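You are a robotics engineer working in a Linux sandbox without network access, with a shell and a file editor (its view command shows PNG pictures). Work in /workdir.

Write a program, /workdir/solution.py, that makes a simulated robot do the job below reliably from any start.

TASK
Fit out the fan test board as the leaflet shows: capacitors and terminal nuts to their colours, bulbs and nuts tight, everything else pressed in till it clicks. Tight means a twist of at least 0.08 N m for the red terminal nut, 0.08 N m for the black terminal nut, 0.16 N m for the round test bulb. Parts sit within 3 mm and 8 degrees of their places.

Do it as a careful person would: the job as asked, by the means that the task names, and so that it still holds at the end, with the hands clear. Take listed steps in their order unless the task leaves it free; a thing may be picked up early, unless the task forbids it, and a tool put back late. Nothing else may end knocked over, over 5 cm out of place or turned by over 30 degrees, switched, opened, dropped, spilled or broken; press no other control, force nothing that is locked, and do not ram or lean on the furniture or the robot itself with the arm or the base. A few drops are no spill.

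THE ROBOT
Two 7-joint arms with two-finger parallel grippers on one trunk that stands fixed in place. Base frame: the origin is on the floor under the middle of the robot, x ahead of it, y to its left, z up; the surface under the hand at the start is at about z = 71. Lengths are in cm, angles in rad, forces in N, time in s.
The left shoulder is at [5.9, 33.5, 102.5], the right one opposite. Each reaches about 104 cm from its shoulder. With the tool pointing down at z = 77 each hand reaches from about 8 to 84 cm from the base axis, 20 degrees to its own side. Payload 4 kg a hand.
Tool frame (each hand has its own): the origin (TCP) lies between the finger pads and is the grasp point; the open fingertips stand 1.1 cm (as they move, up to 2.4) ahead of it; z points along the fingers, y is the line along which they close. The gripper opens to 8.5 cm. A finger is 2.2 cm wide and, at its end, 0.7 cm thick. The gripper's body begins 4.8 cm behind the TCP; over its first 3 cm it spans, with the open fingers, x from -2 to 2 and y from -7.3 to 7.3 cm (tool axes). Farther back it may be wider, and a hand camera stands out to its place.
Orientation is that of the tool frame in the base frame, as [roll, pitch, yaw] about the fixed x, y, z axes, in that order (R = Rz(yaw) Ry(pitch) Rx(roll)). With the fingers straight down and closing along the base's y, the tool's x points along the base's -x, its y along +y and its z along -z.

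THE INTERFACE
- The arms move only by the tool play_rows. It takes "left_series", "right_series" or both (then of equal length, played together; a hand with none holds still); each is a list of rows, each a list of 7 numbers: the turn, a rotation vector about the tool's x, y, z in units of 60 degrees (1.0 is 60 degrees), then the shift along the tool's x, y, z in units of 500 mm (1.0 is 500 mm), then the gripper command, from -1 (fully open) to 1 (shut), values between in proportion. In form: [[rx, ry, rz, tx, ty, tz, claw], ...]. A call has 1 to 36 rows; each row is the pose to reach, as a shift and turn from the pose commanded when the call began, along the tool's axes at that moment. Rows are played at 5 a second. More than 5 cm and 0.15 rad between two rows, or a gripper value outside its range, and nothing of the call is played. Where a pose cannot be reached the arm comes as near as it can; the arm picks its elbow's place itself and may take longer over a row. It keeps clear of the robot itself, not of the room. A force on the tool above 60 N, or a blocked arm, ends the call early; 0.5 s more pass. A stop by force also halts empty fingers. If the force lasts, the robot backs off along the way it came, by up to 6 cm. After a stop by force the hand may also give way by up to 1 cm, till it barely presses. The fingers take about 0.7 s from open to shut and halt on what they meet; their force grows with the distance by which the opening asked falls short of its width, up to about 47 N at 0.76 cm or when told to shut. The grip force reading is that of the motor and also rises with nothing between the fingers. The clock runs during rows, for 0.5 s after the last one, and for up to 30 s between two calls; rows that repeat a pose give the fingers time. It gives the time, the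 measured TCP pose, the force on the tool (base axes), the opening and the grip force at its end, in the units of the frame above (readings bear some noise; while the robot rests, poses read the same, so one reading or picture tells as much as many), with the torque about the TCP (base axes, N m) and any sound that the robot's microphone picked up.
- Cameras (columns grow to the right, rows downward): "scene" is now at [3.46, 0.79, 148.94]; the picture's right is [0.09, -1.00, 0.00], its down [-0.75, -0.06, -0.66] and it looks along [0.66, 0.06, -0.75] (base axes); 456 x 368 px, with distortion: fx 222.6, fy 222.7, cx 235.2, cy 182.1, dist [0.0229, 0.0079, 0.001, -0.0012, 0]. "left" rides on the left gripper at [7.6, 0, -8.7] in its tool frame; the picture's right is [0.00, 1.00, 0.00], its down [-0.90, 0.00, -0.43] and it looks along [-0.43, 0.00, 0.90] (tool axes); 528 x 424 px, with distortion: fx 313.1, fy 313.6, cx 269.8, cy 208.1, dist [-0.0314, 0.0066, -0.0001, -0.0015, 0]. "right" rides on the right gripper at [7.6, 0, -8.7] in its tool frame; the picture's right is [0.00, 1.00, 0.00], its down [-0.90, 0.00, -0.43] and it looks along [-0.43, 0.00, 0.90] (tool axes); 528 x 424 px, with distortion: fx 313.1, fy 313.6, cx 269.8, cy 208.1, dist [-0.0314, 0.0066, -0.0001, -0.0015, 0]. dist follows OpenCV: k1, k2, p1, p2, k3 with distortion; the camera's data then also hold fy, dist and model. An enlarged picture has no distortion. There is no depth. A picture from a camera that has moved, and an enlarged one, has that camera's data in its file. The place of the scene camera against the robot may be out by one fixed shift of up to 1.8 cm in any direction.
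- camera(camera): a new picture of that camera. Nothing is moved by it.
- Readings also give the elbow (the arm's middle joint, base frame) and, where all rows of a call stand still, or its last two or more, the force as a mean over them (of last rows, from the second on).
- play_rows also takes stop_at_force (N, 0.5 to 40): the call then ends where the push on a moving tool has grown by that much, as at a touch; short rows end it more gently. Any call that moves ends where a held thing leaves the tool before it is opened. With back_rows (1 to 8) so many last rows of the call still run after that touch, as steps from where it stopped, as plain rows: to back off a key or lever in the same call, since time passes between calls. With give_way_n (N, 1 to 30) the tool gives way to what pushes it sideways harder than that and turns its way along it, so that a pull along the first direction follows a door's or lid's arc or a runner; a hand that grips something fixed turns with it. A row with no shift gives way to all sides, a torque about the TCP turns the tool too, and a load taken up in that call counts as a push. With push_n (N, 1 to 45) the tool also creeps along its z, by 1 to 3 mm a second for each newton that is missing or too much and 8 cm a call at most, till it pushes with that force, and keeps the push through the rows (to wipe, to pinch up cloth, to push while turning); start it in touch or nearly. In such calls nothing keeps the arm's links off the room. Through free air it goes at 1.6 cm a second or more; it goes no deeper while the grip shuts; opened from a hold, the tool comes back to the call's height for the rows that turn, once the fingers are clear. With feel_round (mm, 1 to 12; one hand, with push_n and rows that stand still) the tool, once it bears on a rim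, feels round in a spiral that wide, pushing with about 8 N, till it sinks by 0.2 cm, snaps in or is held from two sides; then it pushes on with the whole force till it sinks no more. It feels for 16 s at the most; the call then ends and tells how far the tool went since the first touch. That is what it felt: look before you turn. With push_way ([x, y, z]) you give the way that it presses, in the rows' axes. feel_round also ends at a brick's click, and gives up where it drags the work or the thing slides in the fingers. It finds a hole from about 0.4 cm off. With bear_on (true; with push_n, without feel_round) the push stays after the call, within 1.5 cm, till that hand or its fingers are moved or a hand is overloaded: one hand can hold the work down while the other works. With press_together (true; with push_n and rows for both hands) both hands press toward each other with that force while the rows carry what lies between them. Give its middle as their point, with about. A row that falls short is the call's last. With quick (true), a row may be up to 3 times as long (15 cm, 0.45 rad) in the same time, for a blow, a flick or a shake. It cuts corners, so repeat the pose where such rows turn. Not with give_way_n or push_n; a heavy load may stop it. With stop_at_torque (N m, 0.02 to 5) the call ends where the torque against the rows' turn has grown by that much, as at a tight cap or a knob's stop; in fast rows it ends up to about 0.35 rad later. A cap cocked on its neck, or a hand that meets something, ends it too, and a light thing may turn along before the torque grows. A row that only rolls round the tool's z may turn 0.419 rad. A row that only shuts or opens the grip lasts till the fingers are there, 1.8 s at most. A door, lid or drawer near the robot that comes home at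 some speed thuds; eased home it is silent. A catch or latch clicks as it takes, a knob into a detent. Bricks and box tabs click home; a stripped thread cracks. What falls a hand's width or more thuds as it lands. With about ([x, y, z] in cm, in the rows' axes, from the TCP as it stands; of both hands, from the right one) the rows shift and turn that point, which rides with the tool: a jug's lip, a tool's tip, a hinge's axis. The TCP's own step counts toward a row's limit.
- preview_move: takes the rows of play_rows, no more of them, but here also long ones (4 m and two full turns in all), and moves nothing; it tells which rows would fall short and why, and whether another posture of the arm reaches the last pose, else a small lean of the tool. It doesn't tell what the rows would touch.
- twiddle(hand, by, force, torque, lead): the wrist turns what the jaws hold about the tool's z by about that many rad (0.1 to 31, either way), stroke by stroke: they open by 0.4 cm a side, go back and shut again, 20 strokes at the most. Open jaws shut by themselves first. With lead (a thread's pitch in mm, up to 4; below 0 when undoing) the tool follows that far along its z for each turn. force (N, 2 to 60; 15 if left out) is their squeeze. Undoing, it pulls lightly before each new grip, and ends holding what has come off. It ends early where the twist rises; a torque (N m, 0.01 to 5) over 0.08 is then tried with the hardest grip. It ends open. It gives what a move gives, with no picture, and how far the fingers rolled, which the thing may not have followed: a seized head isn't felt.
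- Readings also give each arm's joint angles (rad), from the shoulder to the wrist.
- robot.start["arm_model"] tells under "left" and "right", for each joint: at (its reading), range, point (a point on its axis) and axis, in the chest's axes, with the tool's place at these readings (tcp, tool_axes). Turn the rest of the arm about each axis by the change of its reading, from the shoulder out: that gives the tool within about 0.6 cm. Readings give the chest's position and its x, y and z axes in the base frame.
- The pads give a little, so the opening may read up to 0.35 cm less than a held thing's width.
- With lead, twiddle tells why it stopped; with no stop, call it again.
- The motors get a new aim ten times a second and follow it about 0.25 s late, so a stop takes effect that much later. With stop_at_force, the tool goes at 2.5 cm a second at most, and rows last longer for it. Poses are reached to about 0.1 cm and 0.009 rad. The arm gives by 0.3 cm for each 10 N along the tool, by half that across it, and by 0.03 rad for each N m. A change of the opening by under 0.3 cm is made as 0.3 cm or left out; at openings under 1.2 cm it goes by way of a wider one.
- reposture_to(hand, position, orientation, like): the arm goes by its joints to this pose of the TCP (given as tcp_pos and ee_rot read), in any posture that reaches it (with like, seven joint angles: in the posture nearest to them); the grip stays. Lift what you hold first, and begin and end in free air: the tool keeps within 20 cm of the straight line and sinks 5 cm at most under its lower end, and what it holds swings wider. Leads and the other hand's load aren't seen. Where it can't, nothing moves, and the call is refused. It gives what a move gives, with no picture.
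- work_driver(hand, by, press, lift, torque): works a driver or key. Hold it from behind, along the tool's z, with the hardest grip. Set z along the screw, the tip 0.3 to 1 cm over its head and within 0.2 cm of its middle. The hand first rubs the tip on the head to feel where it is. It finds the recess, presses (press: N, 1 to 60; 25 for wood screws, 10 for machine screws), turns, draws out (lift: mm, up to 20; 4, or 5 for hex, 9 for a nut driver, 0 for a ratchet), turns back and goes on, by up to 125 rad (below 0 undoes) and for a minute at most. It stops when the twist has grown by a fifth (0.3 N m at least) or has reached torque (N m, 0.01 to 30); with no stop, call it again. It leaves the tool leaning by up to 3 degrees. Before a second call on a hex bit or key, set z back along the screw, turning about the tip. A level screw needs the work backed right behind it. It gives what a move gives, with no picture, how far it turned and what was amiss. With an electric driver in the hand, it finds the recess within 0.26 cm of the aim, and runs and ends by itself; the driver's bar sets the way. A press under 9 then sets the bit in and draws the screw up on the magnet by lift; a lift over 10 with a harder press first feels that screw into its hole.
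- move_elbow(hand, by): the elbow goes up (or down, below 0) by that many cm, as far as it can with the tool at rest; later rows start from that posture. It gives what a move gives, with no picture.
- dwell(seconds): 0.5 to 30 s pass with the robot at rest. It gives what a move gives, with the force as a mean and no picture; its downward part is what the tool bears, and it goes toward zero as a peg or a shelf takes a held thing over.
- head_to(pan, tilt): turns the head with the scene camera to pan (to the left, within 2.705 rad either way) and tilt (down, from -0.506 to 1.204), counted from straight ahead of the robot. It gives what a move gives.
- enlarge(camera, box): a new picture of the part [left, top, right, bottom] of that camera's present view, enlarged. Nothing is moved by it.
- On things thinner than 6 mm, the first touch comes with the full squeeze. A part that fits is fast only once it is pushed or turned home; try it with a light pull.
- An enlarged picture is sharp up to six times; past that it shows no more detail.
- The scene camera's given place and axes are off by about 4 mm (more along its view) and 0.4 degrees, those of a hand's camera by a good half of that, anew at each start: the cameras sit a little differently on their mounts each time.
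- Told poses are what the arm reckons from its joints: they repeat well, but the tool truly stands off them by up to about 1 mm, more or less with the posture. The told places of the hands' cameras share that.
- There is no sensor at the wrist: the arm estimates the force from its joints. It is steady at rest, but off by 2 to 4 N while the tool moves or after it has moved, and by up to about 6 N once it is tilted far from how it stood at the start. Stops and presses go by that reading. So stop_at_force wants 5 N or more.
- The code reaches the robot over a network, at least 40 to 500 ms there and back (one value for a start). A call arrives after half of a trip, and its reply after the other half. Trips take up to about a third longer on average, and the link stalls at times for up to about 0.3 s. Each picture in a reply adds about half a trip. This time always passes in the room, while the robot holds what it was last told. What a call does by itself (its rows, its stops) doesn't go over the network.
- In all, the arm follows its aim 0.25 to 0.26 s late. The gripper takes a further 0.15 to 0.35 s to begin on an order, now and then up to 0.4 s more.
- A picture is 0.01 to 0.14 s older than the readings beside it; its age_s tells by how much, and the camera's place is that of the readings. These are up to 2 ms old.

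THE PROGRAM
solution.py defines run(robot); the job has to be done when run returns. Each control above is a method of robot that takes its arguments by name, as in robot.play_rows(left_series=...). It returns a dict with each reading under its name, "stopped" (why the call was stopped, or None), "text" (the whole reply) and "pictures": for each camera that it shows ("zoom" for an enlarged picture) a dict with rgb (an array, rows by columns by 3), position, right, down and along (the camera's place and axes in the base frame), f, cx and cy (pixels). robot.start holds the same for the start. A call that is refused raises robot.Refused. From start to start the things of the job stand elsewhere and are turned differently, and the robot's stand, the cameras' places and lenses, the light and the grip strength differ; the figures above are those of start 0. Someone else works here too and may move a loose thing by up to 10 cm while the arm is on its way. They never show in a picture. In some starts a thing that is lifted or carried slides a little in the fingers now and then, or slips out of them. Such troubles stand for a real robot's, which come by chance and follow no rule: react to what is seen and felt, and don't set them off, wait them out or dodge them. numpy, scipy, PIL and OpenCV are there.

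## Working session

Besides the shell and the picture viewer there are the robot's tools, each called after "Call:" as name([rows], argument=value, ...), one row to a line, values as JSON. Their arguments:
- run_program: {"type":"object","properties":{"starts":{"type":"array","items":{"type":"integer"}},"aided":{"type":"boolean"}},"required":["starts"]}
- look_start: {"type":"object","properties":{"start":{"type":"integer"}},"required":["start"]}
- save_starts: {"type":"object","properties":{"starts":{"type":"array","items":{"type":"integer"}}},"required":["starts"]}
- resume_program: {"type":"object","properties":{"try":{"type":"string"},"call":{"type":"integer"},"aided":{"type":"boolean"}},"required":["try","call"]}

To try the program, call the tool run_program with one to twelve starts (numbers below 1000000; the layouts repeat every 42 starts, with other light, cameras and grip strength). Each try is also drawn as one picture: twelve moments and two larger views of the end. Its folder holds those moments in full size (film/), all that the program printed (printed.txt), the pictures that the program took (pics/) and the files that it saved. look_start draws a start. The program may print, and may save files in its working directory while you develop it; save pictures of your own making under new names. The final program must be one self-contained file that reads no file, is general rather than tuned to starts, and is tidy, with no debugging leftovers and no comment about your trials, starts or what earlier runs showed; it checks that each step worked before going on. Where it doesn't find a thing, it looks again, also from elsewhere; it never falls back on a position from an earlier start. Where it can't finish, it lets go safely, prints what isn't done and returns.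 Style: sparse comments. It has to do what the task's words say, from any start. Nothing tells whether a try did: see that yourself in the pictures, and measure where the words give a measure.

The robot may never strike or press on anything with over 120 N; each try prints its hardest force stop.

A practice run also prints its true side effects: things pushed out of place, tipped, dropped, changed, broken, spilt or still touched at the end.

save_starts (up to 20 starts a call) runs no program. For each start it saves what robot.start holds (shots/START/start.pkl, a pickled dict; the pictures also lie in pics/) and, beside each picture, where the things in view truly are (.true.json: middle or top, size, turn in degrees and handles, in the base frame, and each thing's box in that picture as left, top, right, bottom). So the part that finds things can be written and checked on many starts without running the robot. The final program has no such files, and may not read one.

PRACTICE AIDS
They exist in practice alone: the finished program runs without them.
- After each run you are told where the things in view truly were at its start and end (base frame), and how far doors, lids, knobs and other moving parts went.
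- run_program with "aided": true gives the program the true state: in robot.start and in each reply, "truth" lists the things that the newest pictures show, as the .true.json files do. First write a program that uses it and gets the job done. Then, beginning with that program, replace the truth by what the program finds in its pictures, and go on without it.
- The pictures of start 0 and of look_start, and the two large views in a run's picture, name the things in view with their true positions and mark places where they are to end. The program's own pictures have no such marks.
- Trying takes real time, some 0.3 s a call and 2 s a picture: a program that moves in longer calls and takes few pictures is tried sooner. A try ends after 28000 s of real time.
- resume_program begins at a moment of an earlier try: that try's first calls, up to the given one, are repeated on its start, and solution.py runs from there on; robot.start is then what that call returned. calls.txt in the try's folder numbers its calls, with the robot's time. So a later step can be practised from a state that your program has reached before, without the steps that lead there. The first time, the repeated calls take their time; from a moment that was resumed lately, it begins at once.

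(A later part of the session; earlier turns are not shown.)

```bash
cd /workdir && ls && wc -l dev/*.py && cat dev/mk.py && cat dev/a_geom.py dev/b_models.py
```

```text
__pycache__
data
dev
pics
runs
shots
solution.py
start0
tmp
   277 dev/a_geom.py
   169 dev/b_models.py
   298 dev/c_vision.py
   239 dev/d_arm.py
     7 dev/ds.py
   137 dev/e_bench.py
   400 dev/f_plan.py
   489 dev/g_job.py
    38 dev/lib.py
    84 dev/measure.py
    47 dev/mini.py
    15 dev/mk.py
    14 dev/mont.py
    13 dev/ortho.py
    67 dev/z_debug.py
    10 dev/zm.py
  2304 total
#!/usr/bin/env python3
"""mk.py [final] [start=kinds ...] [state=path]"""
import sys,re,pickle,py_compile
src=''.join(open(f'/workdir/dev/{f}.py').read() for f in 'a_geom b_models c_vision d_arm e_bench f_plan g_job'.split())
if 'final' in sys.argv:
    src=''.join(l for l in src.splitlines(True) if not l.rstrip().endswith('#D'))
    src=re.sub(r'\n{4,}','\n\n\n',src)
else:
    cfg={'only':{}}
    for a in sys.argv[1:]:
        k,v=a.split('=')
        if k.isdigit(): cfg['only'][int(round(pickle.load(open(f'/workdir/shots/{k}/start.pkl','rb'))['left_tcp_pos'][0]*100))]=v.replace(',',' ')
        else: cfg[k]=v
    src+=open('/workdir/dev/z_debug.py').read()+f'CFG = {cfg!r}\n'
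open('/workdir/solution.py','w').write(src); py_compile.compile('/workdir/solution.py',doraise=True); print(len(src.splitlines()),'lines')
"""Fits out the fan test board: finds the parts with the hand cameras, turns them upright and seats them."""
import contextlib
import functools
import itertools

import cv2
import numpy as np
from scipy.spatial import ConvexHull
from scipy.spatial.transform import Rotation

DEG = np.pi / 180
EX, EY, EZ = np.eye(3)

# Log ratios red to green and green to blue, their spreads, and the range of brightness.
PALETTE = {"any": (0, 0, 99, 99, 0, 999), "white": (0.04, 0.04, 0.06, 0.08, 105, 999),
           "cream": (0.1, 0.22, 0.08, 0.09, 70, 999), "black": (0.07, 0.04, 0.12, 0.15, 0, 95),
           "red": (1.15, 0.25, 0.33, 0.25, 0, 999), "yellow": (0.23, 1.2, 0.12, 0.33, 40, 999),
           "blue": (-0.42, -0.43, 0.22, 0.2, 0, 999), "green": (-0.52, 0.45, 0.22, 0.2, 0, 999),
           "brass": (0.25, 0.78, 0.13, 0.25, 0, 999), "steel": (0.06, 0.05, 0.13, 0.15, 45, 999),
           "brown": (0.5, 0.4, 0.12, 0.18, 0, 130), "plate": (-0.045, -0.04, 0.05, 0.05, 70, 210),
           "mat": (0.25, 0.37, 0.07, 0.1, 45, 180), "dark": (0.1, 0.12, 0.2, 0.3, 0, 85)}
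COLOURS = list(PALETTE)


# ---------------------------------------------------------------- poses

def unit(v):
    v = np.asarray(v, float)
    return v / (np.linalg.norm(v, axis=-1, keepdims=True) + 1e-12)


def turn(v):
    return Rotation.from_rotvec(v).as_matrix()


def about(axis, a):
    return turn(np.multiply.outer(np.asarray(a, float), axis))


def yaws(step, span=360):
    return about(EZ, np.arange(0, span, step) * DEG)


def rotvec(R):
    return Rotation.from_matrix(R).as_rotvec()


def angle(a, b):
    return float(np.arccos(np.clip(unit(a) @ unit(b), -1, 1)))


def swing(a, b):
    """The shortest rotation that takes direction a to direction b."""
    return turn(unit(np.cross(a, b)) * angle(a, b))


def pose(R=None, p=(0, 0, 0)):
    R = np.eye(3) if R is None else np.asarray(R)
    p = np.asarray(p, float)
    T = np.zeros(np.broadcast_shapes(R.shape[:-2], p.shape[:-1]) + (4, 4))
    T[..., :3, :3], T[..., :3, 3], T[..., 3, 3] = R, p, 1
    return T


def shift(x=0.0, y=0.0, z=0.0):
    return pose(None, (x, y, z))


def moved(T, d):
    return pose(T[:3, :3], T[:3, 3] + d)


def inv(T):
    Rt = np.swapaxes(T[..., :3, :3], -1, -2)
    return pose(Rt, -(Rt @ T[..., :3, 3:])[..., 0])


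def apply(T, P):
    return P @ np.swapaxes(T[..., :3, :3], -1, -2) + (T[:3, 3] if T.ndim == 2 else T[..., None, :3, 3])


def frame(z, y):
    z = unit(z)
    y = unit(y - z * (z @ y))
    return np.stack([np.cross(y, z), y, z], 1)


def gap(A, B):
    return float(np.linalg.norm(A[:3, 3] - B[:3, 3])), float(np.linalg.norm(rotvec(A[:3, :3].T @ B[:3, :3])))


def between(A, B, t):
    return pose(A[:3, :3] @ turn(rotvec(A[:3, :3].T @ B[:3, :3]) * t), A[:3, 3] + (B[:3, 3] - A[:3, 3]) * t)


def spaced(length, step, least=1):
    n = max(least, int(round(length / step + 0.013)))
    return (np.arange(n) + 0.5) / n


# ---------------------------------------------------------------- shapes

class Shape:
    """A rigid thing made of convex pieces, with the edges and the coloured skin that a camera sees of it."""

    def __init__(self, step=0.22):
        self.step = step
        self.hulls, self.corners, self.edge_rows, self.limb_rows, self.skin_rows = [], [], [], [], []
        self.globe = None

    def _hull(self, V):
        planes = ConvexHull(V).equations
        self.hulls.append(planes[np.unique(planes.round(4), axis=0, return_index=True)[1]])
        self.corners.append(np.asarray(V))

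    def _edges(self, P, T, n1, n2, colour, radius=0.0, flat=False):
        rows = np.zeros((len(P), 15))
        for k, v in enumerate((P, T, n1, n2)):
            rows[:, 3 * k:3 * k + 3] = v
        rows[:, 12:] = radius, flat, COLOURS.index(colour)
        self.edge_rows.append(rows)

    def _skin(self, P, n, colour, weight=1):
        rows = np.zeros((len(P), 8))
        rows[:, :3], rows[:, 3:6], rows[:, 6:] = P, n, (COLOURS.index(colour), weight)
        self.skin_rows.append(rows)

    def line(self, a, b, n1, n2, colour, radius=0.0, flat=False):
        a, b = np.asarray(a, float), np.asarray(b, float)
        t = spaced(np.linalg.norm(b - a), self.step)[:, None]
        self._edges(a + (b - a) * t, unit(b - a), n1, n2, colour, radius, flat)

    def block(self, size, centre, colour, radius=0.0, R=np.eye(3), edges=True):
        half, centre = np.array(size) / 2, np.asarray(centre, float)
        signs = np.array(list(itertools.product((-1, 1), repeat=3)))
        bevels = np.eye(3) if radius else [0]
        self._hull(centre + np.concatenate([signs * (half - radius + radius * b) for b in bevels]) @ R.T)
        if not edges:
            return self
        core = R * (half - radius)
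        for i, j, k in ((0, 1, 2), (1, 2, 0), (2, 0, 1)):
            for a, b in itertools.product((-1, 1), repeat=2):
                mid = centre + a * core[:, j] + b * core[:, k]
                self.line(mid - core[:, i], mid + core[:, i], a * R[:, j], b * R[:, k], colour, radius)
            u, v = (2 * spaced(size[m], 2.2 * self.step) - 1 for m in (j, k))
            patch = np.array([s * core[:, j] + t * core[:, k] for s in u for t in v])
            for a in (-1, 1):
                self._skin(centre + a * half[i] * R[:, i] + patch, a * R[:, i], colour)
        return self

    def _round(self, r, step):
        phi = 2 * np.pi * spaced(2 * np.pi * r, step, 8)
        return np.stack([np.cos(phi), np.sin(phi), 0 * phi], 1)

    def lathe(self, profile, colour, at=(0, 0), hull=True, bare=()):
        """A solid of revolution; the profile lists (radius, height) from the bottom up."""
        at = np.array([*at, 0.0])
        pts = np.array([(0, profile[0][1]), *profile, (0, profile[-1][1])], float)
        d = np.diff(pts, axis=0)
        normals = unit(np.stack([d[:, 1], -d[:, 0]], 1))
        if hull:
            self._hull(np.concatenate([at + self._round(1, 0.39) * r + z * EZ for r, z in profile]))
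        for k, (nr, nz) in enumerate(normals):
            length = np.linalg.norm(d[k])
            if k and pts[k, 0] > 0.1 and normals[k - 1] @ normals[k] < 0.9:
                e = self._round(pts[k, 0], self.step)
                self._edges(at + e * pts[k, 0] + pts[k, 1] * EZ, np.cross(EZ, e),
                            e * normals[k - 1, 0] + EZ * normals[k - 1, 1], e * nr + EZ * nz, colour)
            if length < 0.05:
                continue
            if nr > 0.05:
                for r, z in pts[k] + d[k] * spaced(length, self.step)[:, None]:
                    self.limb_rows += [[*at[:2], r, z, nr, nz, side, COLOURS.index(colour)] for side in (-1, 1)]
            if k not in bare and length > 0.25:
                for r, z in pts[k] + d[k] * spaced(length, 2.2 * self.step)[:, None]:
                    e = self._round(r, 2.2 * self.step)
                    self._skin(at + e * r + z * EZ, e * nr + EZ * nz, colour)
        return self

    def ball(self, r, z, colour):
        k = np.arange(160) + 0.5
        up, phi = 1 - k / 80, k * np.pi * (3 - 5 ** 0.5)
        n = np.stack([np.sqrt(1 - up ** 2) * np.cos(phi), np.sqrt(1 - up ** 2) * np.sin(phi), up], 1)
        self._hull(n * r + z * EZ)
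        self._skin(n * r + z * EZ, n, colour)
        self.globe = (r, z * EZ, COLOURS.index(colour))
        return self

    def disc(self, r, z, colour, at=(0, 0), up=1, weight=0, rim=True):
        """A round patch or the mouth of a hole on a level face; weight is how much its colour counts."""
        e, at = self._round(r, self.step), np.array([*at, z])
        if rim:
            self._edges(at + e * r, np.cross(up * EZ, e), up * EZ, up * EZ, colour, flat=True)
        if weight:
            self._skin(at + self._round(r / 2, self.step) * r / 2, up * EZ, colour, weight)
        return self

    def window(self, size, centre, colour, corner=0.0, grain=0.0):
        """A rectangular patch or the mouth of a slot on a level face; grain spaces its skin."""
        half = np.array([*size, 0.0]) / 2
        for out in (EX, EY, -EX, -EY):
            mid, along = centre + half * out, (half - corner) * np.cross(EZ, out)
            self.line(mid - along, mid + along, EZ, EZ, colour, flat=True)
        if grain:
            patch = itertools.product(2 * spaced(size[0], grain) - 1, 2 * spaced(size[1], grain) - 1, [0])
            self._skin(centre + half * np.array(list(patch)), EZ, colour)
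        return self

    def finish(self):
        def outside(P):
            return ~np.any([(P @ h[:, :3].T + h[:, 3]).max(1) < -0.01 for h in self.hulls], 0)

        def stack(rows, n):
            return np.vstack([np.zeros((0, n))] + [np.atleast_2d(r) for r in rows])

        e, s = stack(self.edge_rows, 15), stack(self.skin_rows, 8)
        self.edges = e[outside(e[:, :3] + unit(e[:, 6:9] + e[:, 9:12]) * (e[:, 12:13] + 0.05))]
        self.skin = s[outside(s[:, :3] + s[:, 3:6] * 0.05)]
        self.limbs = stack(self.limb_rows, 8)
        self.points = np.concatenate(self.corners)
        self.low, self.high = self.points.min(0), self.points.max(0)
        self.middle = (self.low + self.high) / 2
        self.reach = np.linalg.norm(self.points - self.middle, axis=1).max()
        self.centres = np.array([V.mean(0) for V in self.corners])
        self.radii = np.array([np.linalg.norm(V - V.mean(0), axis=1).max() for V in self.corners])
        return self

    def hides(self, P, eye, margin=0.03):
        """Which points lie behind or inside the shape, seen from eye; a negative margin grows the shape."""
        hidden, ray, to = np.zeros(len(P), bool), eye - P, eye - self.centres
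        near = (to ** 2).sum(1) - (unit(ray) @ to.T) ** 2 < (self.radii + abs(margin)) ** 2
        for k in np.nonzero(near.any(0))[0]:
            h, i = self.hulls[k], near[:, k]
            d, v = P[i] @ h[:, :3].T + h[:, 3] + margin, ray[i] @ h[:, :3].T
            t = -d / np.where(np.abs(v) < 1e-9, 1e-9, v)
            hidden[i] |= np.where(v < 0, t, 0).max(1).clip(0) < np.where(v >= 0, t, 1).min(1).clip(None, 1)
        return hidden

    def distance(self, P):
        return np.min([(P @ h[:, :3].T + h[:, 3]).max(-1) for h in self.hulls], 0)

    def contour(self, eye, every=1):
        """Per eye: edge points, their outward normals across the view, their role and their colour.

        The role is 0 for unseen, 1 for a crease, 2 for a mark and 3 for the outline."""
        eye = eye[..., None, :]
        e, m = self.edges[::every], self.limbs[(np.arange(len(self.limbs)) // 2) % every == 0]
        ray = unit(eye - e[:, :3])
        s1, s2 = (ray * e[:, 6:9]).sum(-1), (ray * e[:, 9:12]).sum(-1)
        rim = (s1 > 0) != (s2 > 0)
        role = np.where(rim, 3, np.where(np.minimum(s1, s2) > 0.12, 1 + e[:, 13], 0))
        out = unit(np.where(rim, np.abs(s2), 1)[..., None] * e[:, 6:9]
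                   + np.where(rim, np.abs(s1), 1)[..., None] * e[:, 9:12])
        across = np.cross(e[:, 3:6], ray)
        role = np.where((across ** 2).sum(-1) > 0.08, role, 0)
        across = unit(across) * np.where(((across * out).sum(-1) < 0) & (e[:, 13] == 0), -1, 1)[..., None]
        d = eye[..., :2] - m[:, :2]
        rho = np.linalg.norm(d, axis=-1) + 1e-9
        c = (m[:, 2] - m[:, 5] / m[:, 4] * (eye[..., 2] - m[:, 3])) / rho
        phi = np.arctan2(d[..., 1], d[..., 0]) + m[:, 6] * np.arccos(c.clip(-1, 1))
        cos, sin = np.cos(phi), np.sin(phi)
        limb = np.stack([m[:, 0] + m[:, 2] * cos, m[:, 1] + m[:, 2] * sin, m[:, 3] + 0 * cos], -1)
        normal = np.stack([m[:, 4] * cos, m[:, 4] * sin, m[:, 5] + 0 * cos], -1)
        found = [(e[:, :3] + out * e[:, 12:13], across, role, e[:, 14]),
                 (limb, normal, np.where(np.abs(c) < 0.995, 3, 0), m[:, 7])]
        if self.globe:
            r, centre, colour = self.globe
            ray, ring = unit(eye - centre), self._round(r, self.step * every)
            side = unit(np.cross(ray, [0.013, 0.007, 1]))
            s = r / np.linalg.norm(eye - centre, axis=-1, keepdims=True)
            normal = (ring[:, :1] * side + ring[:, 1:2] * np.cross(ray, side)) * np.sqrt(1 - s * s) + ray * s
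            limb = centre + r * normal
            found.append((limb, normal, np.where(normal[..., 2] > -0.75, 3, 0), np.full(len(ring), colour)))
        P, M, role, colour = zip(*found)
        return (np.concatenate(P, -2), np.concatenate(M, -2),
                np.concatenate(role, -1).astype(int), np.concatenate(colour).astype(int))



# ---------------------------------------------------------------- the things of the job

ROW = 7.2
BAYS = -0.4 - 4.3 * np.arange(4)
FUSE_BAYS = 4.6 + 4.2 * np.arange(3)
SOCKETS = (5.5, 12.2)
RING_COLOURS = ("white", "yellow", "blue", "green")
BOARD_HEIGHT, MAT_HEIGHT = 4.5, 0.8


def board_shape():
    """Origin in the middle of the plate's top, x away from the robot."""
    s = Shape(0.3).block((22, 32, BOARD_HEIGHT), (0, 0, -BOARD_HEIGHT / 2), "any", edges=False)
    s.window((22, 32), (0, 0, 0), "plate", 0.6, 2.0).window((4.02, 4.42), (0, 11.2, 0), "brown", 0.1, 1.2)
    s.disc(0.6, 0.01, "any", (0, 5)).disc(0.9, 0.01, "any", (0, 5))
    for y, colour in zip(BAYS, RING_COLOURS):
        s.window((4.02, 2.22), (0, y, 0), "brown", 0.1, 1.1)
        s.lathe([(1.5, 0), (1.5, 1.4)], colour, (ROW, y), bare=(0, 2)).disc(1.22, 1.4, "any", (ROW, y))
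    for y, x in itertools.product(BAYS[:2], (-0.95, 0.95)):
        s.disc(0.19, 0.01, "any", (x - ROW, y)).disc(0.41, 0.01, "brass", (x - ROW, y))
    for y, colour in zip(BAYS[2:], ("red", "black")):
        s.lathe([(1.1, 0), (1.1, 0.65)], colour, (-ROW, y)).lathe([(0.3, 0.65), (0.3, 2.1)], "brass", (-ROW, y))
    for y in FUSE_BAYS:
        s.block((5.2, 2.4, 1.4), (-ROW, y, 0.7), "any", edges=False)
        s.window((5.2, 2.4), (-ROW, y, 1.4), "white", 0.4, 1.2)
    for y in SOCKETS:
        s.lathe([(2.7, 0), (2.7, 0.4)], "white", (ROW, y)).lathe([(1.9, 0.4), (1.9, 2.95)], "white", (ROW, y), bare=(2,))
        s.disc(1.47, 2.95, "any", (ROW, y))
    return s.finish()


def rocker_shape():
    s = Shape().block((4.0, 2.2, 2.6), (0, 0, 1.3), "white", 0.06)
    for k in (-1, 1):
        s.block((1.5, 1.6, 0.6), (0.8 * k, 0, 2.7), "white", R=turn(-0.13 * k * EY))
    return s.finish()


def regulator_shape():
    s = Shape().block((4.0, 4.4, 2.6), (0, 0, 1.3), "cream", 0.06)
    return s.lathe([(0.3, 2.6), (0.3, 3.8)], "steel").finish()


def knob_shape():
    s = Shape(0.18).lathe([(1.3, 0), (1.24, 1.6), (1.04, 1.8)], "black", bare=(3,))
    return s.disc(0.79, 1.8, "white", weight=3).finish()


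def lens_shape():
    s = Shape(0.14).lathe([(0.5, 0), (0.6, 0.1), (0.6, 1.0)], "black")
    return s.lathe([(0.85, 1.0), (0.85, 2.0), (0.62, 2.45), (0.1, 2.6)], "red").finish()


def capacitor_shape(colour):
    s = Shape().lathe([(1.2, 0), (1.2, 4.4), (1.0, 4.6)], colour, bare=(0, 3))
    return s.disc(0.98, 4.6, "dark", weight=8).disc(0.98, 0, colour, up=-1, weight=8, rim=False).finish()


def fuse_shape():
    s = Shape(0.2).block((4.6, 2.0, 1.4), (0, 0, 0.7), "white", 0.3).block((3.4, 1.2, 1.6), (0, 0, 1.6), "white", 0.3)
    for x in (-1.4, 1.4):
        s.block((0.8, 0.12, 1.3), (x, 0, -0.45), "brass")
    return s.finish()


def link_shape():
    s = Shape(0.18).block((3.2, 1.4, 2.2), (0, 0, 1.1), "black", 0.25)
    for x in (-0.95, 0.95):
        s.lathe([(0.08, -1.3), (0.19, -1.1), (0.19, 0.1)], "brass", (x, 0))
    return s.finish()


def nut_shape(colour):
    s = Shape(0.18).lathe([(1.22, 0), (1.22, 1.6)], colour)
    return s.disc(0.3, 1.6, "any").disc(0.3, 0, "any", up=-1).finish()


def bulb_shape():
    s = Shape(0.3).lathe([(0.6, 0), (1.3, 0.5), (1.3, 2.3)], "steel").lathe([(1.3, 2.3), (1.65, 4.0)], "white")
    return s.ball(2.25, 5.35, "white").finish()


MAT_SIZE = (27.0, 25.5)
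HOLDERS = {"lens": [(-7.5, -7.5)], "fuse": [(0.5, -8), (0.5, 0), (0.5, 8)], "link": [(-8, 3.5), (-8, 9.5)],
           "bulb": [(9.5, -5), (9.5, 5)]}


def mat_shape(side):
    """Origin in the middle of the top; the holders stand on it."""
    s = Shape(0.4).block((*MAT_SIZE, MAT_HEIGHT), (0, 0, -MAT_HEIGHT / 2), "any", edges=False)
    s.window(MAT_SIZE, (0, 0, 0), "mat", 0.3, 2.5)
    if side == "right":
        return s.block((2.6, 2.6, 1.05), (*HOLDERS["lens"][0], 0.525), "brown", 0.1).finish()
    for (x, y), (dx, length) in itertools.product(HOLDERS["fuse"], ((-2.12, 0.4), (0, 1.6), (2.12, 0.4))):
        s.block((length, 1.6, 1.3), (x + dx, y, 0.65), "brown", 0.08)
    for at in HOLDERS["link"]:
        s.block((3.4, 1.6, 1.3), (*at, 0.65), "brown", 0.1)
    for at in HOLDERS["bulb"]:
        s.lathe([(1.97, 0), (1.97, 2.0)], "brown", at, bare=(0, 2))
    return s.finish()


def fingertip(opening):
    """How far the fingertips stand ahead of the TCP."""
    return 1.08 + 0.95 * (np.sqrt(5.715 ** 2 - (opening / 2 - 0.49) ** 2) - 4.3)


def hand_boxes(opening):
    """The gripper as boxes (size, centre, axes) in the tool frame, the fingers first."""
    def bar(a, b, width, thickness):
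        a, b = np.array([0, *a]), np.array([0, *b])
        return (width, thickness, np.linalg.norm(b - a) + 0.6 * thickness), (a + b) / 2, frame(b - a, np.cross(b - a, EX))

    h, t, crank, level = opening / 2, fingertip(opening), (8.5 - opening) / 8.5 * 0.8 - 0.12, np.eye(3)
    boxes = []
    for s in (-1, 1):
        heel, knee = (s * (h + 2.57), t - 5.1), (s * (3.06 + 3.17 * np.cos(crank)), 3.17 * np.sin(crank) - 8.36)
        boxes += [((2.2, 0.75, 3.75), (0, s * (h + 0.375), t - 1.875), level),
                  ((1.4, 0.6, 3.95), (0, s * (h + 1.0), t - 2.325), level),
                  bar((s * (h + 0.9), t - 4.2), heel, 2.7, 1.5), bar((s * (h + 0.8), t - 4.5), (s * 1.32, -7.76), 3.9, 1.2),
                  bar(heel, knee, 2.7, 1.4), bar(knee, (s * 3.06, -8.36), 2.0, 1.4)]
    boxes += [((4.0, 7.5, 4), (0, 0, -8.6), level), ((7.2, 7.2, 5), (0, 0, -11.4), level),
              ((8.4, 8.4, 16), (0, 0, -22), level), ((2.6, 2.6, 2.6), (8.2, 0, -9.9), turn(-0.445 * EY)),
              ((4.6, 1.2, 1.0), (5.4, 0, -11.6), turn(-0.5 * EY)), ((4.4, 9.2, 2.6), (6, 0, -15.4), level),
              ((2.2, 3.6, 3.8), (-4.9, 0, -10), level)]
    return [tuple(np.array(v, float) for v in box) for box in boxes]


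@functools.lru_cache(None)
def hand_shape(opening):
    s = Shape()
    for size, centre, R in hand_boxes(opening)[:13]:
        s.block(size, centre, "any", R=R, edges=False)
    return s.finish()


UPRIGHT, ON_SIDE, ON_END, UPSIDE_DOWN = np.eye(3), turn(90 * DEG * EX), turn(90 * DEG * EY), turn(180 * DEG * EX)


class Kind:
    """A sort of part, with the ways it may lie: the usual ones and those after a fall."""

    def __init__(self, name, shape, colour, is_round, usual, fallen, in_holder=None):
        self.name, self.shape, self.colour, self.round = name, shape, COLOURS.index(colour), is_round
        self.family = name.split()[-1]
        self.usual, self.rests, self.in_holder = usual, usual + fallen, in_holder
        self.twins = pose(yaws(15 if is_round else 180))
        inside = np.stack(np.meshgrid(*[np.arange(a + 0.1, b, 0.25) for a, b in zip(shape.low, shape.high)]), -1)
        self.core = inside[shape.distance(inside) < -0.2]

    def differ(self, A, B):
        """The shift and the turn between two poses, leaving out what makes no difference to the part."""
        turned = angle(A[:3, 2], B[:3, 2]) if self.round else min(gap(A @ S, B)[1] for S in self.twins)
        return np.linalg.norm(apply(A, self.shape.middle) - apply(B, self.shape.middle)), turned


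KINDS = {k.name: k for k in [
    Kind("rocker", rocker_shape(), "white", False, [UPRIGHT, ON_SIDE], [ON_END, UPSIDE_DOWN]),
    Kind("regulator", regulator_shape(), "cream", False, [UPRIGHT], [ON_SIDE, ON_END, turn(148 * DEG * EX)]),
    Kind("knob", knob_shape(), "black", True, [UPRIGHT], [ON_SIDE, UPSIDE_DOWN]),
    Kind("lens", lens_shape(), "red", True, [ON_SIDE], [UPRIGHT], 0.05),
    *[Kind(c + " capacitor", capacitor_shape(c), c, True, [ON_SIDE, UPRIGHT], [UPSIDE_DOWN]) for c in RING_COLOURS],
    Kind("fuse", fuse_shape(), "white", False, [ON_SIDE], [ON_END, UPSIDE_DOWN, turn(48 * DEG * EX)], 1.3),
    Kind("link", link_shape(), "black", False, [ON_SIDE], [ON_END, UPSIDE_DOWN], 1.3),
    *[Kind(c + " nut", nut_shape(c), c, True, [UPRIGHT], [ON_SIDE]) for c in ("red", "black")],
    Kind("bulb", bulb_shape(), "white", True, [turn(79 * DEG * EX)], [], 0.1)]}
BOARD, MATS = board_shape(), {side: mat_shape(side) for side in ("right", "left")}
```

```bash
cd /workdir && cat dev/c_vision.py
```

```text
# ---------------------------------------------------------------- vision

def colour_table():
    r, g, b = np.meshgrid(*[np.arange(4.0, 256, 8) + 10] * 3, indexing="ij")
    rg, gb, light = np.log(r / g).ravel(), np.log(g / b).ravel(), np.log((r + g + b) / 3).ravel()
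    grain = 3 / np.exp(light) + 0.11 * ((np.maximum(r, g).ravel() - 238) / 16).clip(0, 1)
    table = []
    for u, v, su, sv, dark, bright in PALETTE.values():
        far = ((rg - u) / np.hypot(su, grain)) ** 2 + ((gb - v) / np.hypot(sv, grain)) ** 2
        beyond = np.maximum(np.log(dark + 10) - light, light - np.log(bright + 10)).clip(0) / 0.15
        table.append(1 / (1 + (far / 2.5) ** 2 + beyond ** 2))
    return np.array(table, np.float32)


LIKE = colour_table()
DEBUG = []  #D


def colour_index(rgb):
    k = np.minimum(rgb, 255).astype(np.int32) >> 3
    return (k[..., 0] << 10) + (k[..., 1] << 5) + k[..., 2]


class View:
    """An undistorted picture with its camera's pose and what stood before the lens."""

    def __init__(self, picture, T=None, balance=(1, 1, 1), blinds=()):
        self.f, self.centre = picture["f"], np.array([picture["cx"], picture["cy"]])
        self.T = told_pose(picture) if T is None else T
        self.blinds = list(blinds)
        rgb = picture["rgb"]
        if "dist" in picture:
            told, wanted = (np.c_[np.diag([self.f, fy, 1])[:, :2], [*self.centre, 1]] for fy in (picture["fy"], self.f))
            rgb = cv2.undistort(rgb, told, np.array(picture["dist"]), None, wanted)
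        self.rgb = cv2.GaussianBlur(rgb.astype(np.float32) * np.float32(balance), (0, 0), 0.7)
        self.size = np.array(rgb.shape[1::-1])

    @property
    def eye(self):
        return self.T[:3, 3]

    def project(self, P):
        c = (P - self.eye) @ self.T[:3, :3]
        return c[..., :2] / np.maximum(c[..., 2:], 0.1) * self.f + self.centre

    def shows(self, uv, border=5):
        return ((uv > border) & (uv < self.size - border)).all(-1)

    def sample(self, uv):
        grid = np.float32(uv.reshape(len(uv), -1, 2))
        return cv2.remap(self.rgb, grid, None, cv2.INTER_LINEAR, borderMode=cv2.BORDER_REPLICATE).reshape(
            *uv.shape[:-1], 3)

    def colours(self, P):
        return self.sample(self.project(P)) if len(P) else np.zeros((0, 3))

    def likeness(self, P, colour):
        return LIKE[colour, colour_index(self.colours(P))]

    def clear(self, P, others, margin=-0.08):
        """Which points are in the picture and hidden by none of the other things."""
        seen = self.shows(self.project(P))
        for shape, T in [*self.blinds, *others]:
            back = inv(T)
            seen[seen] = ~shape.hides(apply(back, P[seen]), apply(back, self.eye), margin)
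        return seen


def told_pose(picture):
    return pose(turn(rotvec(np.stack([picture[k] for k in ("right", "down", "along")], 1))), picture["position"])


def in_line(shape, T, view, others):
    """Those of the other things that stand near the line of sight."""
    to = apply(T, shape.middle) - view.eye
    return [(s, U) for s, U in others if U is not T
            and np.linalg.norm(np.cross(apply(U, s.middle) - view.eye, unit(to))) < s.reach + shape.reach]


def open_edges(shape, T, view, others, every):
    eye = apply(inv(T), view.eye)
    P, M, role, _ = shape.contour(eye, every)
    seen = role > 0
    lifted = P[seen] + M[seen] * 0.04 * (role[seen] == 3)[:, None] + unit(eye - P[seen]) * 0.15
    seen[seen] = ~shape.hides(lifted, eye) & view.clear(apply(T, lifted), others)
    return seen


def find_edges(view, X, M, role, colour, span):
    """For each model edge point, how far out along its normal the picture's edge lies, and how sure that is."""
    pixel = np.linalg.norm(X - view.eye, axis=1).mean() / view.f
    n = int(np.clip(span / pixel, 3, 12))
    step = max(pixel, span / n)
    s = np.arange(-n - 3, n + 4) * step
    uv = view.project(X)
    across = (view.project(X + 0.01 * M) - uv) * 100
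    along = unit(across[:, ::-1] * [1, -1]) * 1.5 * step / pixel
    line = uv[:, None] + across[:, None] * s[:, None]
    profile = view.sample(line[:, None] + along[:, None, None] * np.array([-1, 0, 1])[:, None, None]).mean(1)
    rise = np.linalg.norm(profile[:, 2:] - profile[:, :-2], axis=-1)
    a, b, c = rise[:, 1:-3], rise[:, 2:-2], rise[:, 3:-1]
    like = LIKE[colour[:, None], colour_index(profile)]
    inner, outer = np.maximum(like[:, :-6], like[:, 1:-5]), np.minimum(like[:, 6:], like[:, 5:-1])
    tint = (0.15 + 0.85 * inner) * np.where(role[:, None] == 1, 0.15 + 0.85 * outer,
                                            1 - 0.5 * outer * (colour[:, None] > 0))
    contrast = b / (profile[:, 3:-3].mean(-1) + 30)
    worth = ((b >= c) & (b > a)) * tint * ((contrast - 0.03) / 0.15).clip(0, 1)
    k = (worth * contrast ** 0.3 * np.exp(-0.5 * (s[3:-3] / (0.7 * span + 0.5 * pixel)) ** 2)).argmax(1)
    i = np.arange(len(X))
    offset = s[3:-3][k] + step * (0.5 * (a - c)[i, k] / np.minimum((a - 2 * b + c)[i, k], -1e-6)).clip(-1, 1)
    return offset, worth[i, k] * view.shows(line[i, k + 3]), pixel


def belief(shift_by, turn_by, axes=np.eye(3)):
    """The information matrix of a pose known to within these shifts and turns about the given axes."""
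    info = np.zeros((6, 6))
    for k, spread in ((0, shift_by), (3, turn_by)):
        info[k:k + 3, k:k + 3] = axes / (np.ones(3) * spread) ** 2 @ axes.T
    return info


def fit(shape, T, views, spans, info, others=(), every=1, play=0.04, mount=None):
    """Moves the shape onto the pictures' edges. With mount, the cameras' common error is solved for too."""
    first, nudges = T, np.zeros((len(views), 2))
    others = [in_line(shape, T, v, others) for v in views]
    size, drift = 12 + 2 * len(views), np.zeros(6)
    for n, span in enumerate(spans):
        if n % 3 == 0:
            seen = [open_edges(shape, T, v, o, every) for v, o in zip(views, others)]
        centre, rows = apply(T, shape.middle), [np.zeros((0, size + 3))]
        for k, view in enumerate(views):
            U = moved(T, view.T[:3, :2] @ nudges[k])
            P, M, role, colour = shape.contour(apply(inv(U), view.eye), every)
            use = seen[k] & (role > 0)
            if use.sum() < 3:
                continue
            X, M, axes = apply(U, P[use]), M[use] @ T[:3, :3].T, view.T[:3, :3]
            offset, worth, pixel = find_edges(view, X, M, role[use], colour[use], span)
            row = np.zeros((len(X), size + 3))
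            row[:, :3], row[:, 3:6] = M, np.cross(X - centre, M)
            row[:, 6:9], row[:, 9:12] = -M @ axes, -np.cross(X - view.eye, M) @ axes
            row[:, 12 + 2 * k:14 + 2 * k] = M @ axes[:, :2]
            row[:, -3], row[:, -1] = offset, 0.3 * span + 0.5 * pixel
            row[:, -2] = worth * np.where(role[use] == 1, 0.3, 1) * every / (pixel + 0.04 + 0.3 * span) ** 2
            rows.append(row)
        rows = np.vstack(rows)
        J, (offset, worth, scale) = rows[:, :size], rows[:, size:].T
        prior = np.diag(np.r_[np.zeros(6), np.full(6, 1e12 if mount is None else 0), np.full(size - 12, play ** -2)])
        prior[:6, :6] = info
        prior[6:12, 6:12] += 0 if mount is None else mount
        pull = -prior @ np.r_[centre - apply(first, shape.middle), rotvec(T[:3, :3] @ first[:3, :3].T), drift,
                              nudges.ravel()]
        d, weight = np.zeros(size), worth
        for _ in range(4):
            d = np.linalg.solve(J.T @ (J * weight[:, None]) + prior, J.T @ (weight * offset) + pull)
            weight = worth / (1 + ((offset - J @ d) / scale) ** 2) ** 2
        T = pose(turn(d[3:6]), centre + d[:3]) @ moved(T, -centre)
        nudges += d[12:].reshape(-1, 2)
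        if mount is not None:
            drift += d[6:12]
            for view in views:
                view.T = view.T @ pose(turn(d[9:12]), d[6:9])
    return T


def judge(shape, T, views, others=(), colour=None):
    """How well the pictures bear out the shape at this pose, from 0 to 1."""
    edge, skin, spill = np.zeros((3, 2)) + [0, 2]
    for view in views:
        near, eye = in_line(shape, T, view, others), apply(inv(T), view.eye)
        seen = open_edges(shape, T, view, near, 1)
        if seen.sum() < 3:
            continue
        P, M, role, hue = (a[seen] for a in shape.contour(eye))
        X, M = apply(T, P), M @ T[:3, :3].T
        offset, worth, pixel = find_edges(view, X, M, role, hue, 0.12)
        weight = np.where(role == 1, 0.15, 1)
        edge += weight @ (worth ** 0.5 * np.exp(-(offset / (0.07 + 0.6 * pixel)) ** 2)), weight.sum()
        beside = (X + M * (0.15 + 2 * pixel))[(role == 3) & (hue == colour)]
        beside = beside[view.clear(beside, near)]
        spill += view.likeness(beside, colour).sum(), len(beside)
        P, hue = shape.skin[:, :3], shape.skin[:, 6].astype(int)
        facing = (unit(eye - P) * shape.skin[:, 3:6]).sum(1)
        use = (facing > 0.15) & ~shape.hides(P + unit(eye - P) * 0.1, eye) & view.clear(apply(T, P), near)
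        weight = (facing * shape.skin[:, 7])[use]
        skin += weight @ view.likeness(apply(T, P[use]), hue[use]), weight.sum()
    DEBUG[:] = edge[0] / edge[1], skin[0] / skin[1], spill[0] / spill[1], edge[1]  #D
    return edge[0] / (edge[1] + 3) * skin[0] / skin[1] * (1 - 0.3 * spill[0] / spill[1])


class Cues:
    """Maps of a picture for the search: one for each colour and one for each direction of edge."""

    PAD, BINS = 70, 8

    def __init__(self, view, slack):
        self.view = view
        layers = [LIKE[k, colour_index(view.rgb)] for k in range(len(COLOURS))]
        gx, gy = (cv2.Sobel(view.rgb, cv2.CV_32F, *d, scale=0.25) for d in ((1, 0), (0, 1)))
        xx, xy, yy = (gx * gx).sum(2), (gx * gy).sum(2), (gy * gy).sum(2)
        strength = ((np.sqrt(xx + yy) / (view.rgb.mean(2) + 30) - 0.04) / 0.25).clip(0, 1)
        heading = 0.5 * np.arctan2(2 * xy, xx - yy)
        for k in range(self.BINS):
            layers.append(strength * np.cos(heading - np.float32(k * np.pi / self.BINS)) ** 8)
        free = np.ones(view.rgb.shape[:2], np.uint8)
        for shape, T in view.blinds:
            for corners in shape.corners:
                if (apply(inv(view.T) @ T, corners)[:, 2] > 1).all():
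                    cv2.fillConvexPoly(free, cv2.convexHull(np.int32(view.project(apply(T, corners)))), 0)
        self.free = np.pad(cv2.erode(free, np.ones((5, 5), np.uint8)), self.PAD) > 0
        self.maps = np.stack([np.where(self.free, np.pad(cv2.GaussianBlur(m, (0, 0), slack), self.PAD) * 255, 70)
                              .astype(np.uint8) for m in layers])

    def cells(self, P):
        uv = np.rint(self.view.project(P)).astype(int).clip(-self.PAD, self.view.size + self.PAD - 1) + self.PAD
        return uv[..., 1] * self.free.shape[1] + uv[..., 0]

    def probes(self, shape, R, centre, colour, every):
        """For the shape at centre in each turn R: cells to read, and their weights as edge, skin and surroundings."""
        view = self.view
        eye = (view.eye - centre) @ R + shape.middle
        P, M, role, hue = shape.contour(eye, every)
        skin = shape.skin[::(every + 1) // 2]
        facing = (unit(eye[:, None] - skin[:, :3]) * skin[:, 3:6]).sum(-1).clip(0) * (skin[:, 6] > 0) * skin[:, 7]
        X, beside, on = (centre + (Q - shape.middle) @ R.transpose(0, 2, 1) for Q in (P, P + 0.45 * M, skin[:, :3]))
        d = view.project(beside) - view.project(X)
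        heading = np.rint(np.arctan2(d[..., 1], d[..., 0]) / np.pi * self.BINS).astype(int) % self.BINS
        for Q, layer, weight in ((X, len(COLOURS) + heading, np.array([0, 0.2, 1, 1])[role]),
                                 (on, skin[:, 6].astype(int), facing), (beside, colour, (role == 3) * (hue == colour))):
            weight = np.float32(weight * view.shows(view.project(Q)))
            keep = np.argsort(-weight, 1)[:, :max(1, (weight > 0).sum(1).max())]
            yield (np.take_along_axis(a, keep, 1) for a in (self.cells(Q) + layer * self.free.size, weight))


def scan(shape, colour, R, centres, cues, every, gate=0.0):
    """Scores of the shape for each place of its middle and each turn."""
    scores = np.zeros((len(centres), len(R)), np.float32)
    cells = np.array([c.cells(centres) for c in cues], int)
    seen = np.array([c.free.take(k) for c, k in zip(cues, cells)])
    like = np.array([c.maps[colour].take(k) for c, k in zip(cues, cells)]) / 255
    likely = np.nonzero((like * seen).sum(0) > gate * np.maximum(seen.sum(0), min(2, len(cues))) - 1e-9)[0]
    tiles = (centres[likely, :2] // 6) @ [1, 1000]
    for tile in np.unique(tiles):
        i = likely[tiles == tile]
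        middle, sums = centres[i].mean(0), np.zeros((2, 3, len(i), len(R)), np.float32)
        for c, cell, counts in zip(cues, cells[:, i], seen[:, i] | (gate == 0)):
            if counts.any():
                for n, (probe, weight) in enumerate(c.probes(shape, R, middle, colour, every)):
                    found = c.maps.take((cell[counts] - c.cells(middle))[:, None, None] + probe, mode="clip")
                    sums[0, n, counts] += np.einsum("nkp,kp->nk", found, weight) / 255
                    sums[1, n, counts] += weight.sum(1)
        edge, skin, spill = sums[0] / (sums[1] + 3)
        scores[i] = edge * skin * (1 - 0.5 * spill)
    return scores


def grid(centre, radius, step):
    steps = np.arange(-radius, radius + 1e-6, step)
    return np.stack(np.meshgrid(steps, steps, 0), -1).reshape(-1, 3) + centre


def locate(shape, colour, T, views, radius, swivel, others=()):
    """Seeks a large level thing within radius and swivel of the pose T; gives its score and its pose."""
    colour, R = COLOURS.index(colour), about(EZ, np.arange(-swivel, swivel + 1, 3) * DEG) @ T[:3, :3]
    centres = grid(apply(T, shape.middle), radius, 0.8)
    scores = scan(shape, colour, R, centres, [Cues(v, 2.0) for v in views], 5)
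    found = []
    for _ in range(3):
        n, k = np.unravel_index(scores.argmax(), scores.shape)
        scores[np.linalg.norm(centres - centres[n], axis=1) < 2] = 0
        U = fit(shape, pose(R[k], centres[n] - R[k] @ shape.middle), views, (1.2, 1, 0.7, 0.5, 0.3, 0.2),
                belief((3, 3, 0.05), (0.001, 0.001, 0.1)), others, 2, 0.15)
        found.append((judge(shape, U, views, others, colour), U))
    return max(found, key=lambda f: f[0])


def guesses(kind, places, cues, most):
    """The likeliest poses of a part. Places lists how it may rest, how that leans, and on which ground points."""
    shape, found = kind.shape, []
    for rest, lean, ground in places:
        on_axis = abs(rest[2, 2]) > 0.99
        R = lean @ yaws(360 if on_axis and kind.round else 12, 180 if on_axis else 360) @ rest
        centres = ground + lean[:, 2] * ((shape.middle - shape.points) @ rest[2]).max()
        scores = scan(shape, kind.colour, R, centres, cues, 3, 0.3)
        alike = np.einsum("aij,bij->ab", R, R) > 1 + 2 * np.cos(40 * DEG)
        for _ in range(most):
            if scores.max(initial=0) < 0.03:
                break
            n, k = np.unravel_index(scores.argmax(), scores.shape)
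            found.append((scores[n, k], pose(R[k], centres[n] - R[k] @ shape.middle)))
            scores[np.linalg.norm(centres - centres[n], axis=1) < 1.5] *= ~alike[k]
    best = []
    for _, T in sorted(found, key=lambda f: -f[0]):
        if len(best) < most and all(np.any(np.greater(kind.differ(T, U), (0.7, 0.2))) for U in best):
            best.append(T)
    return best
```

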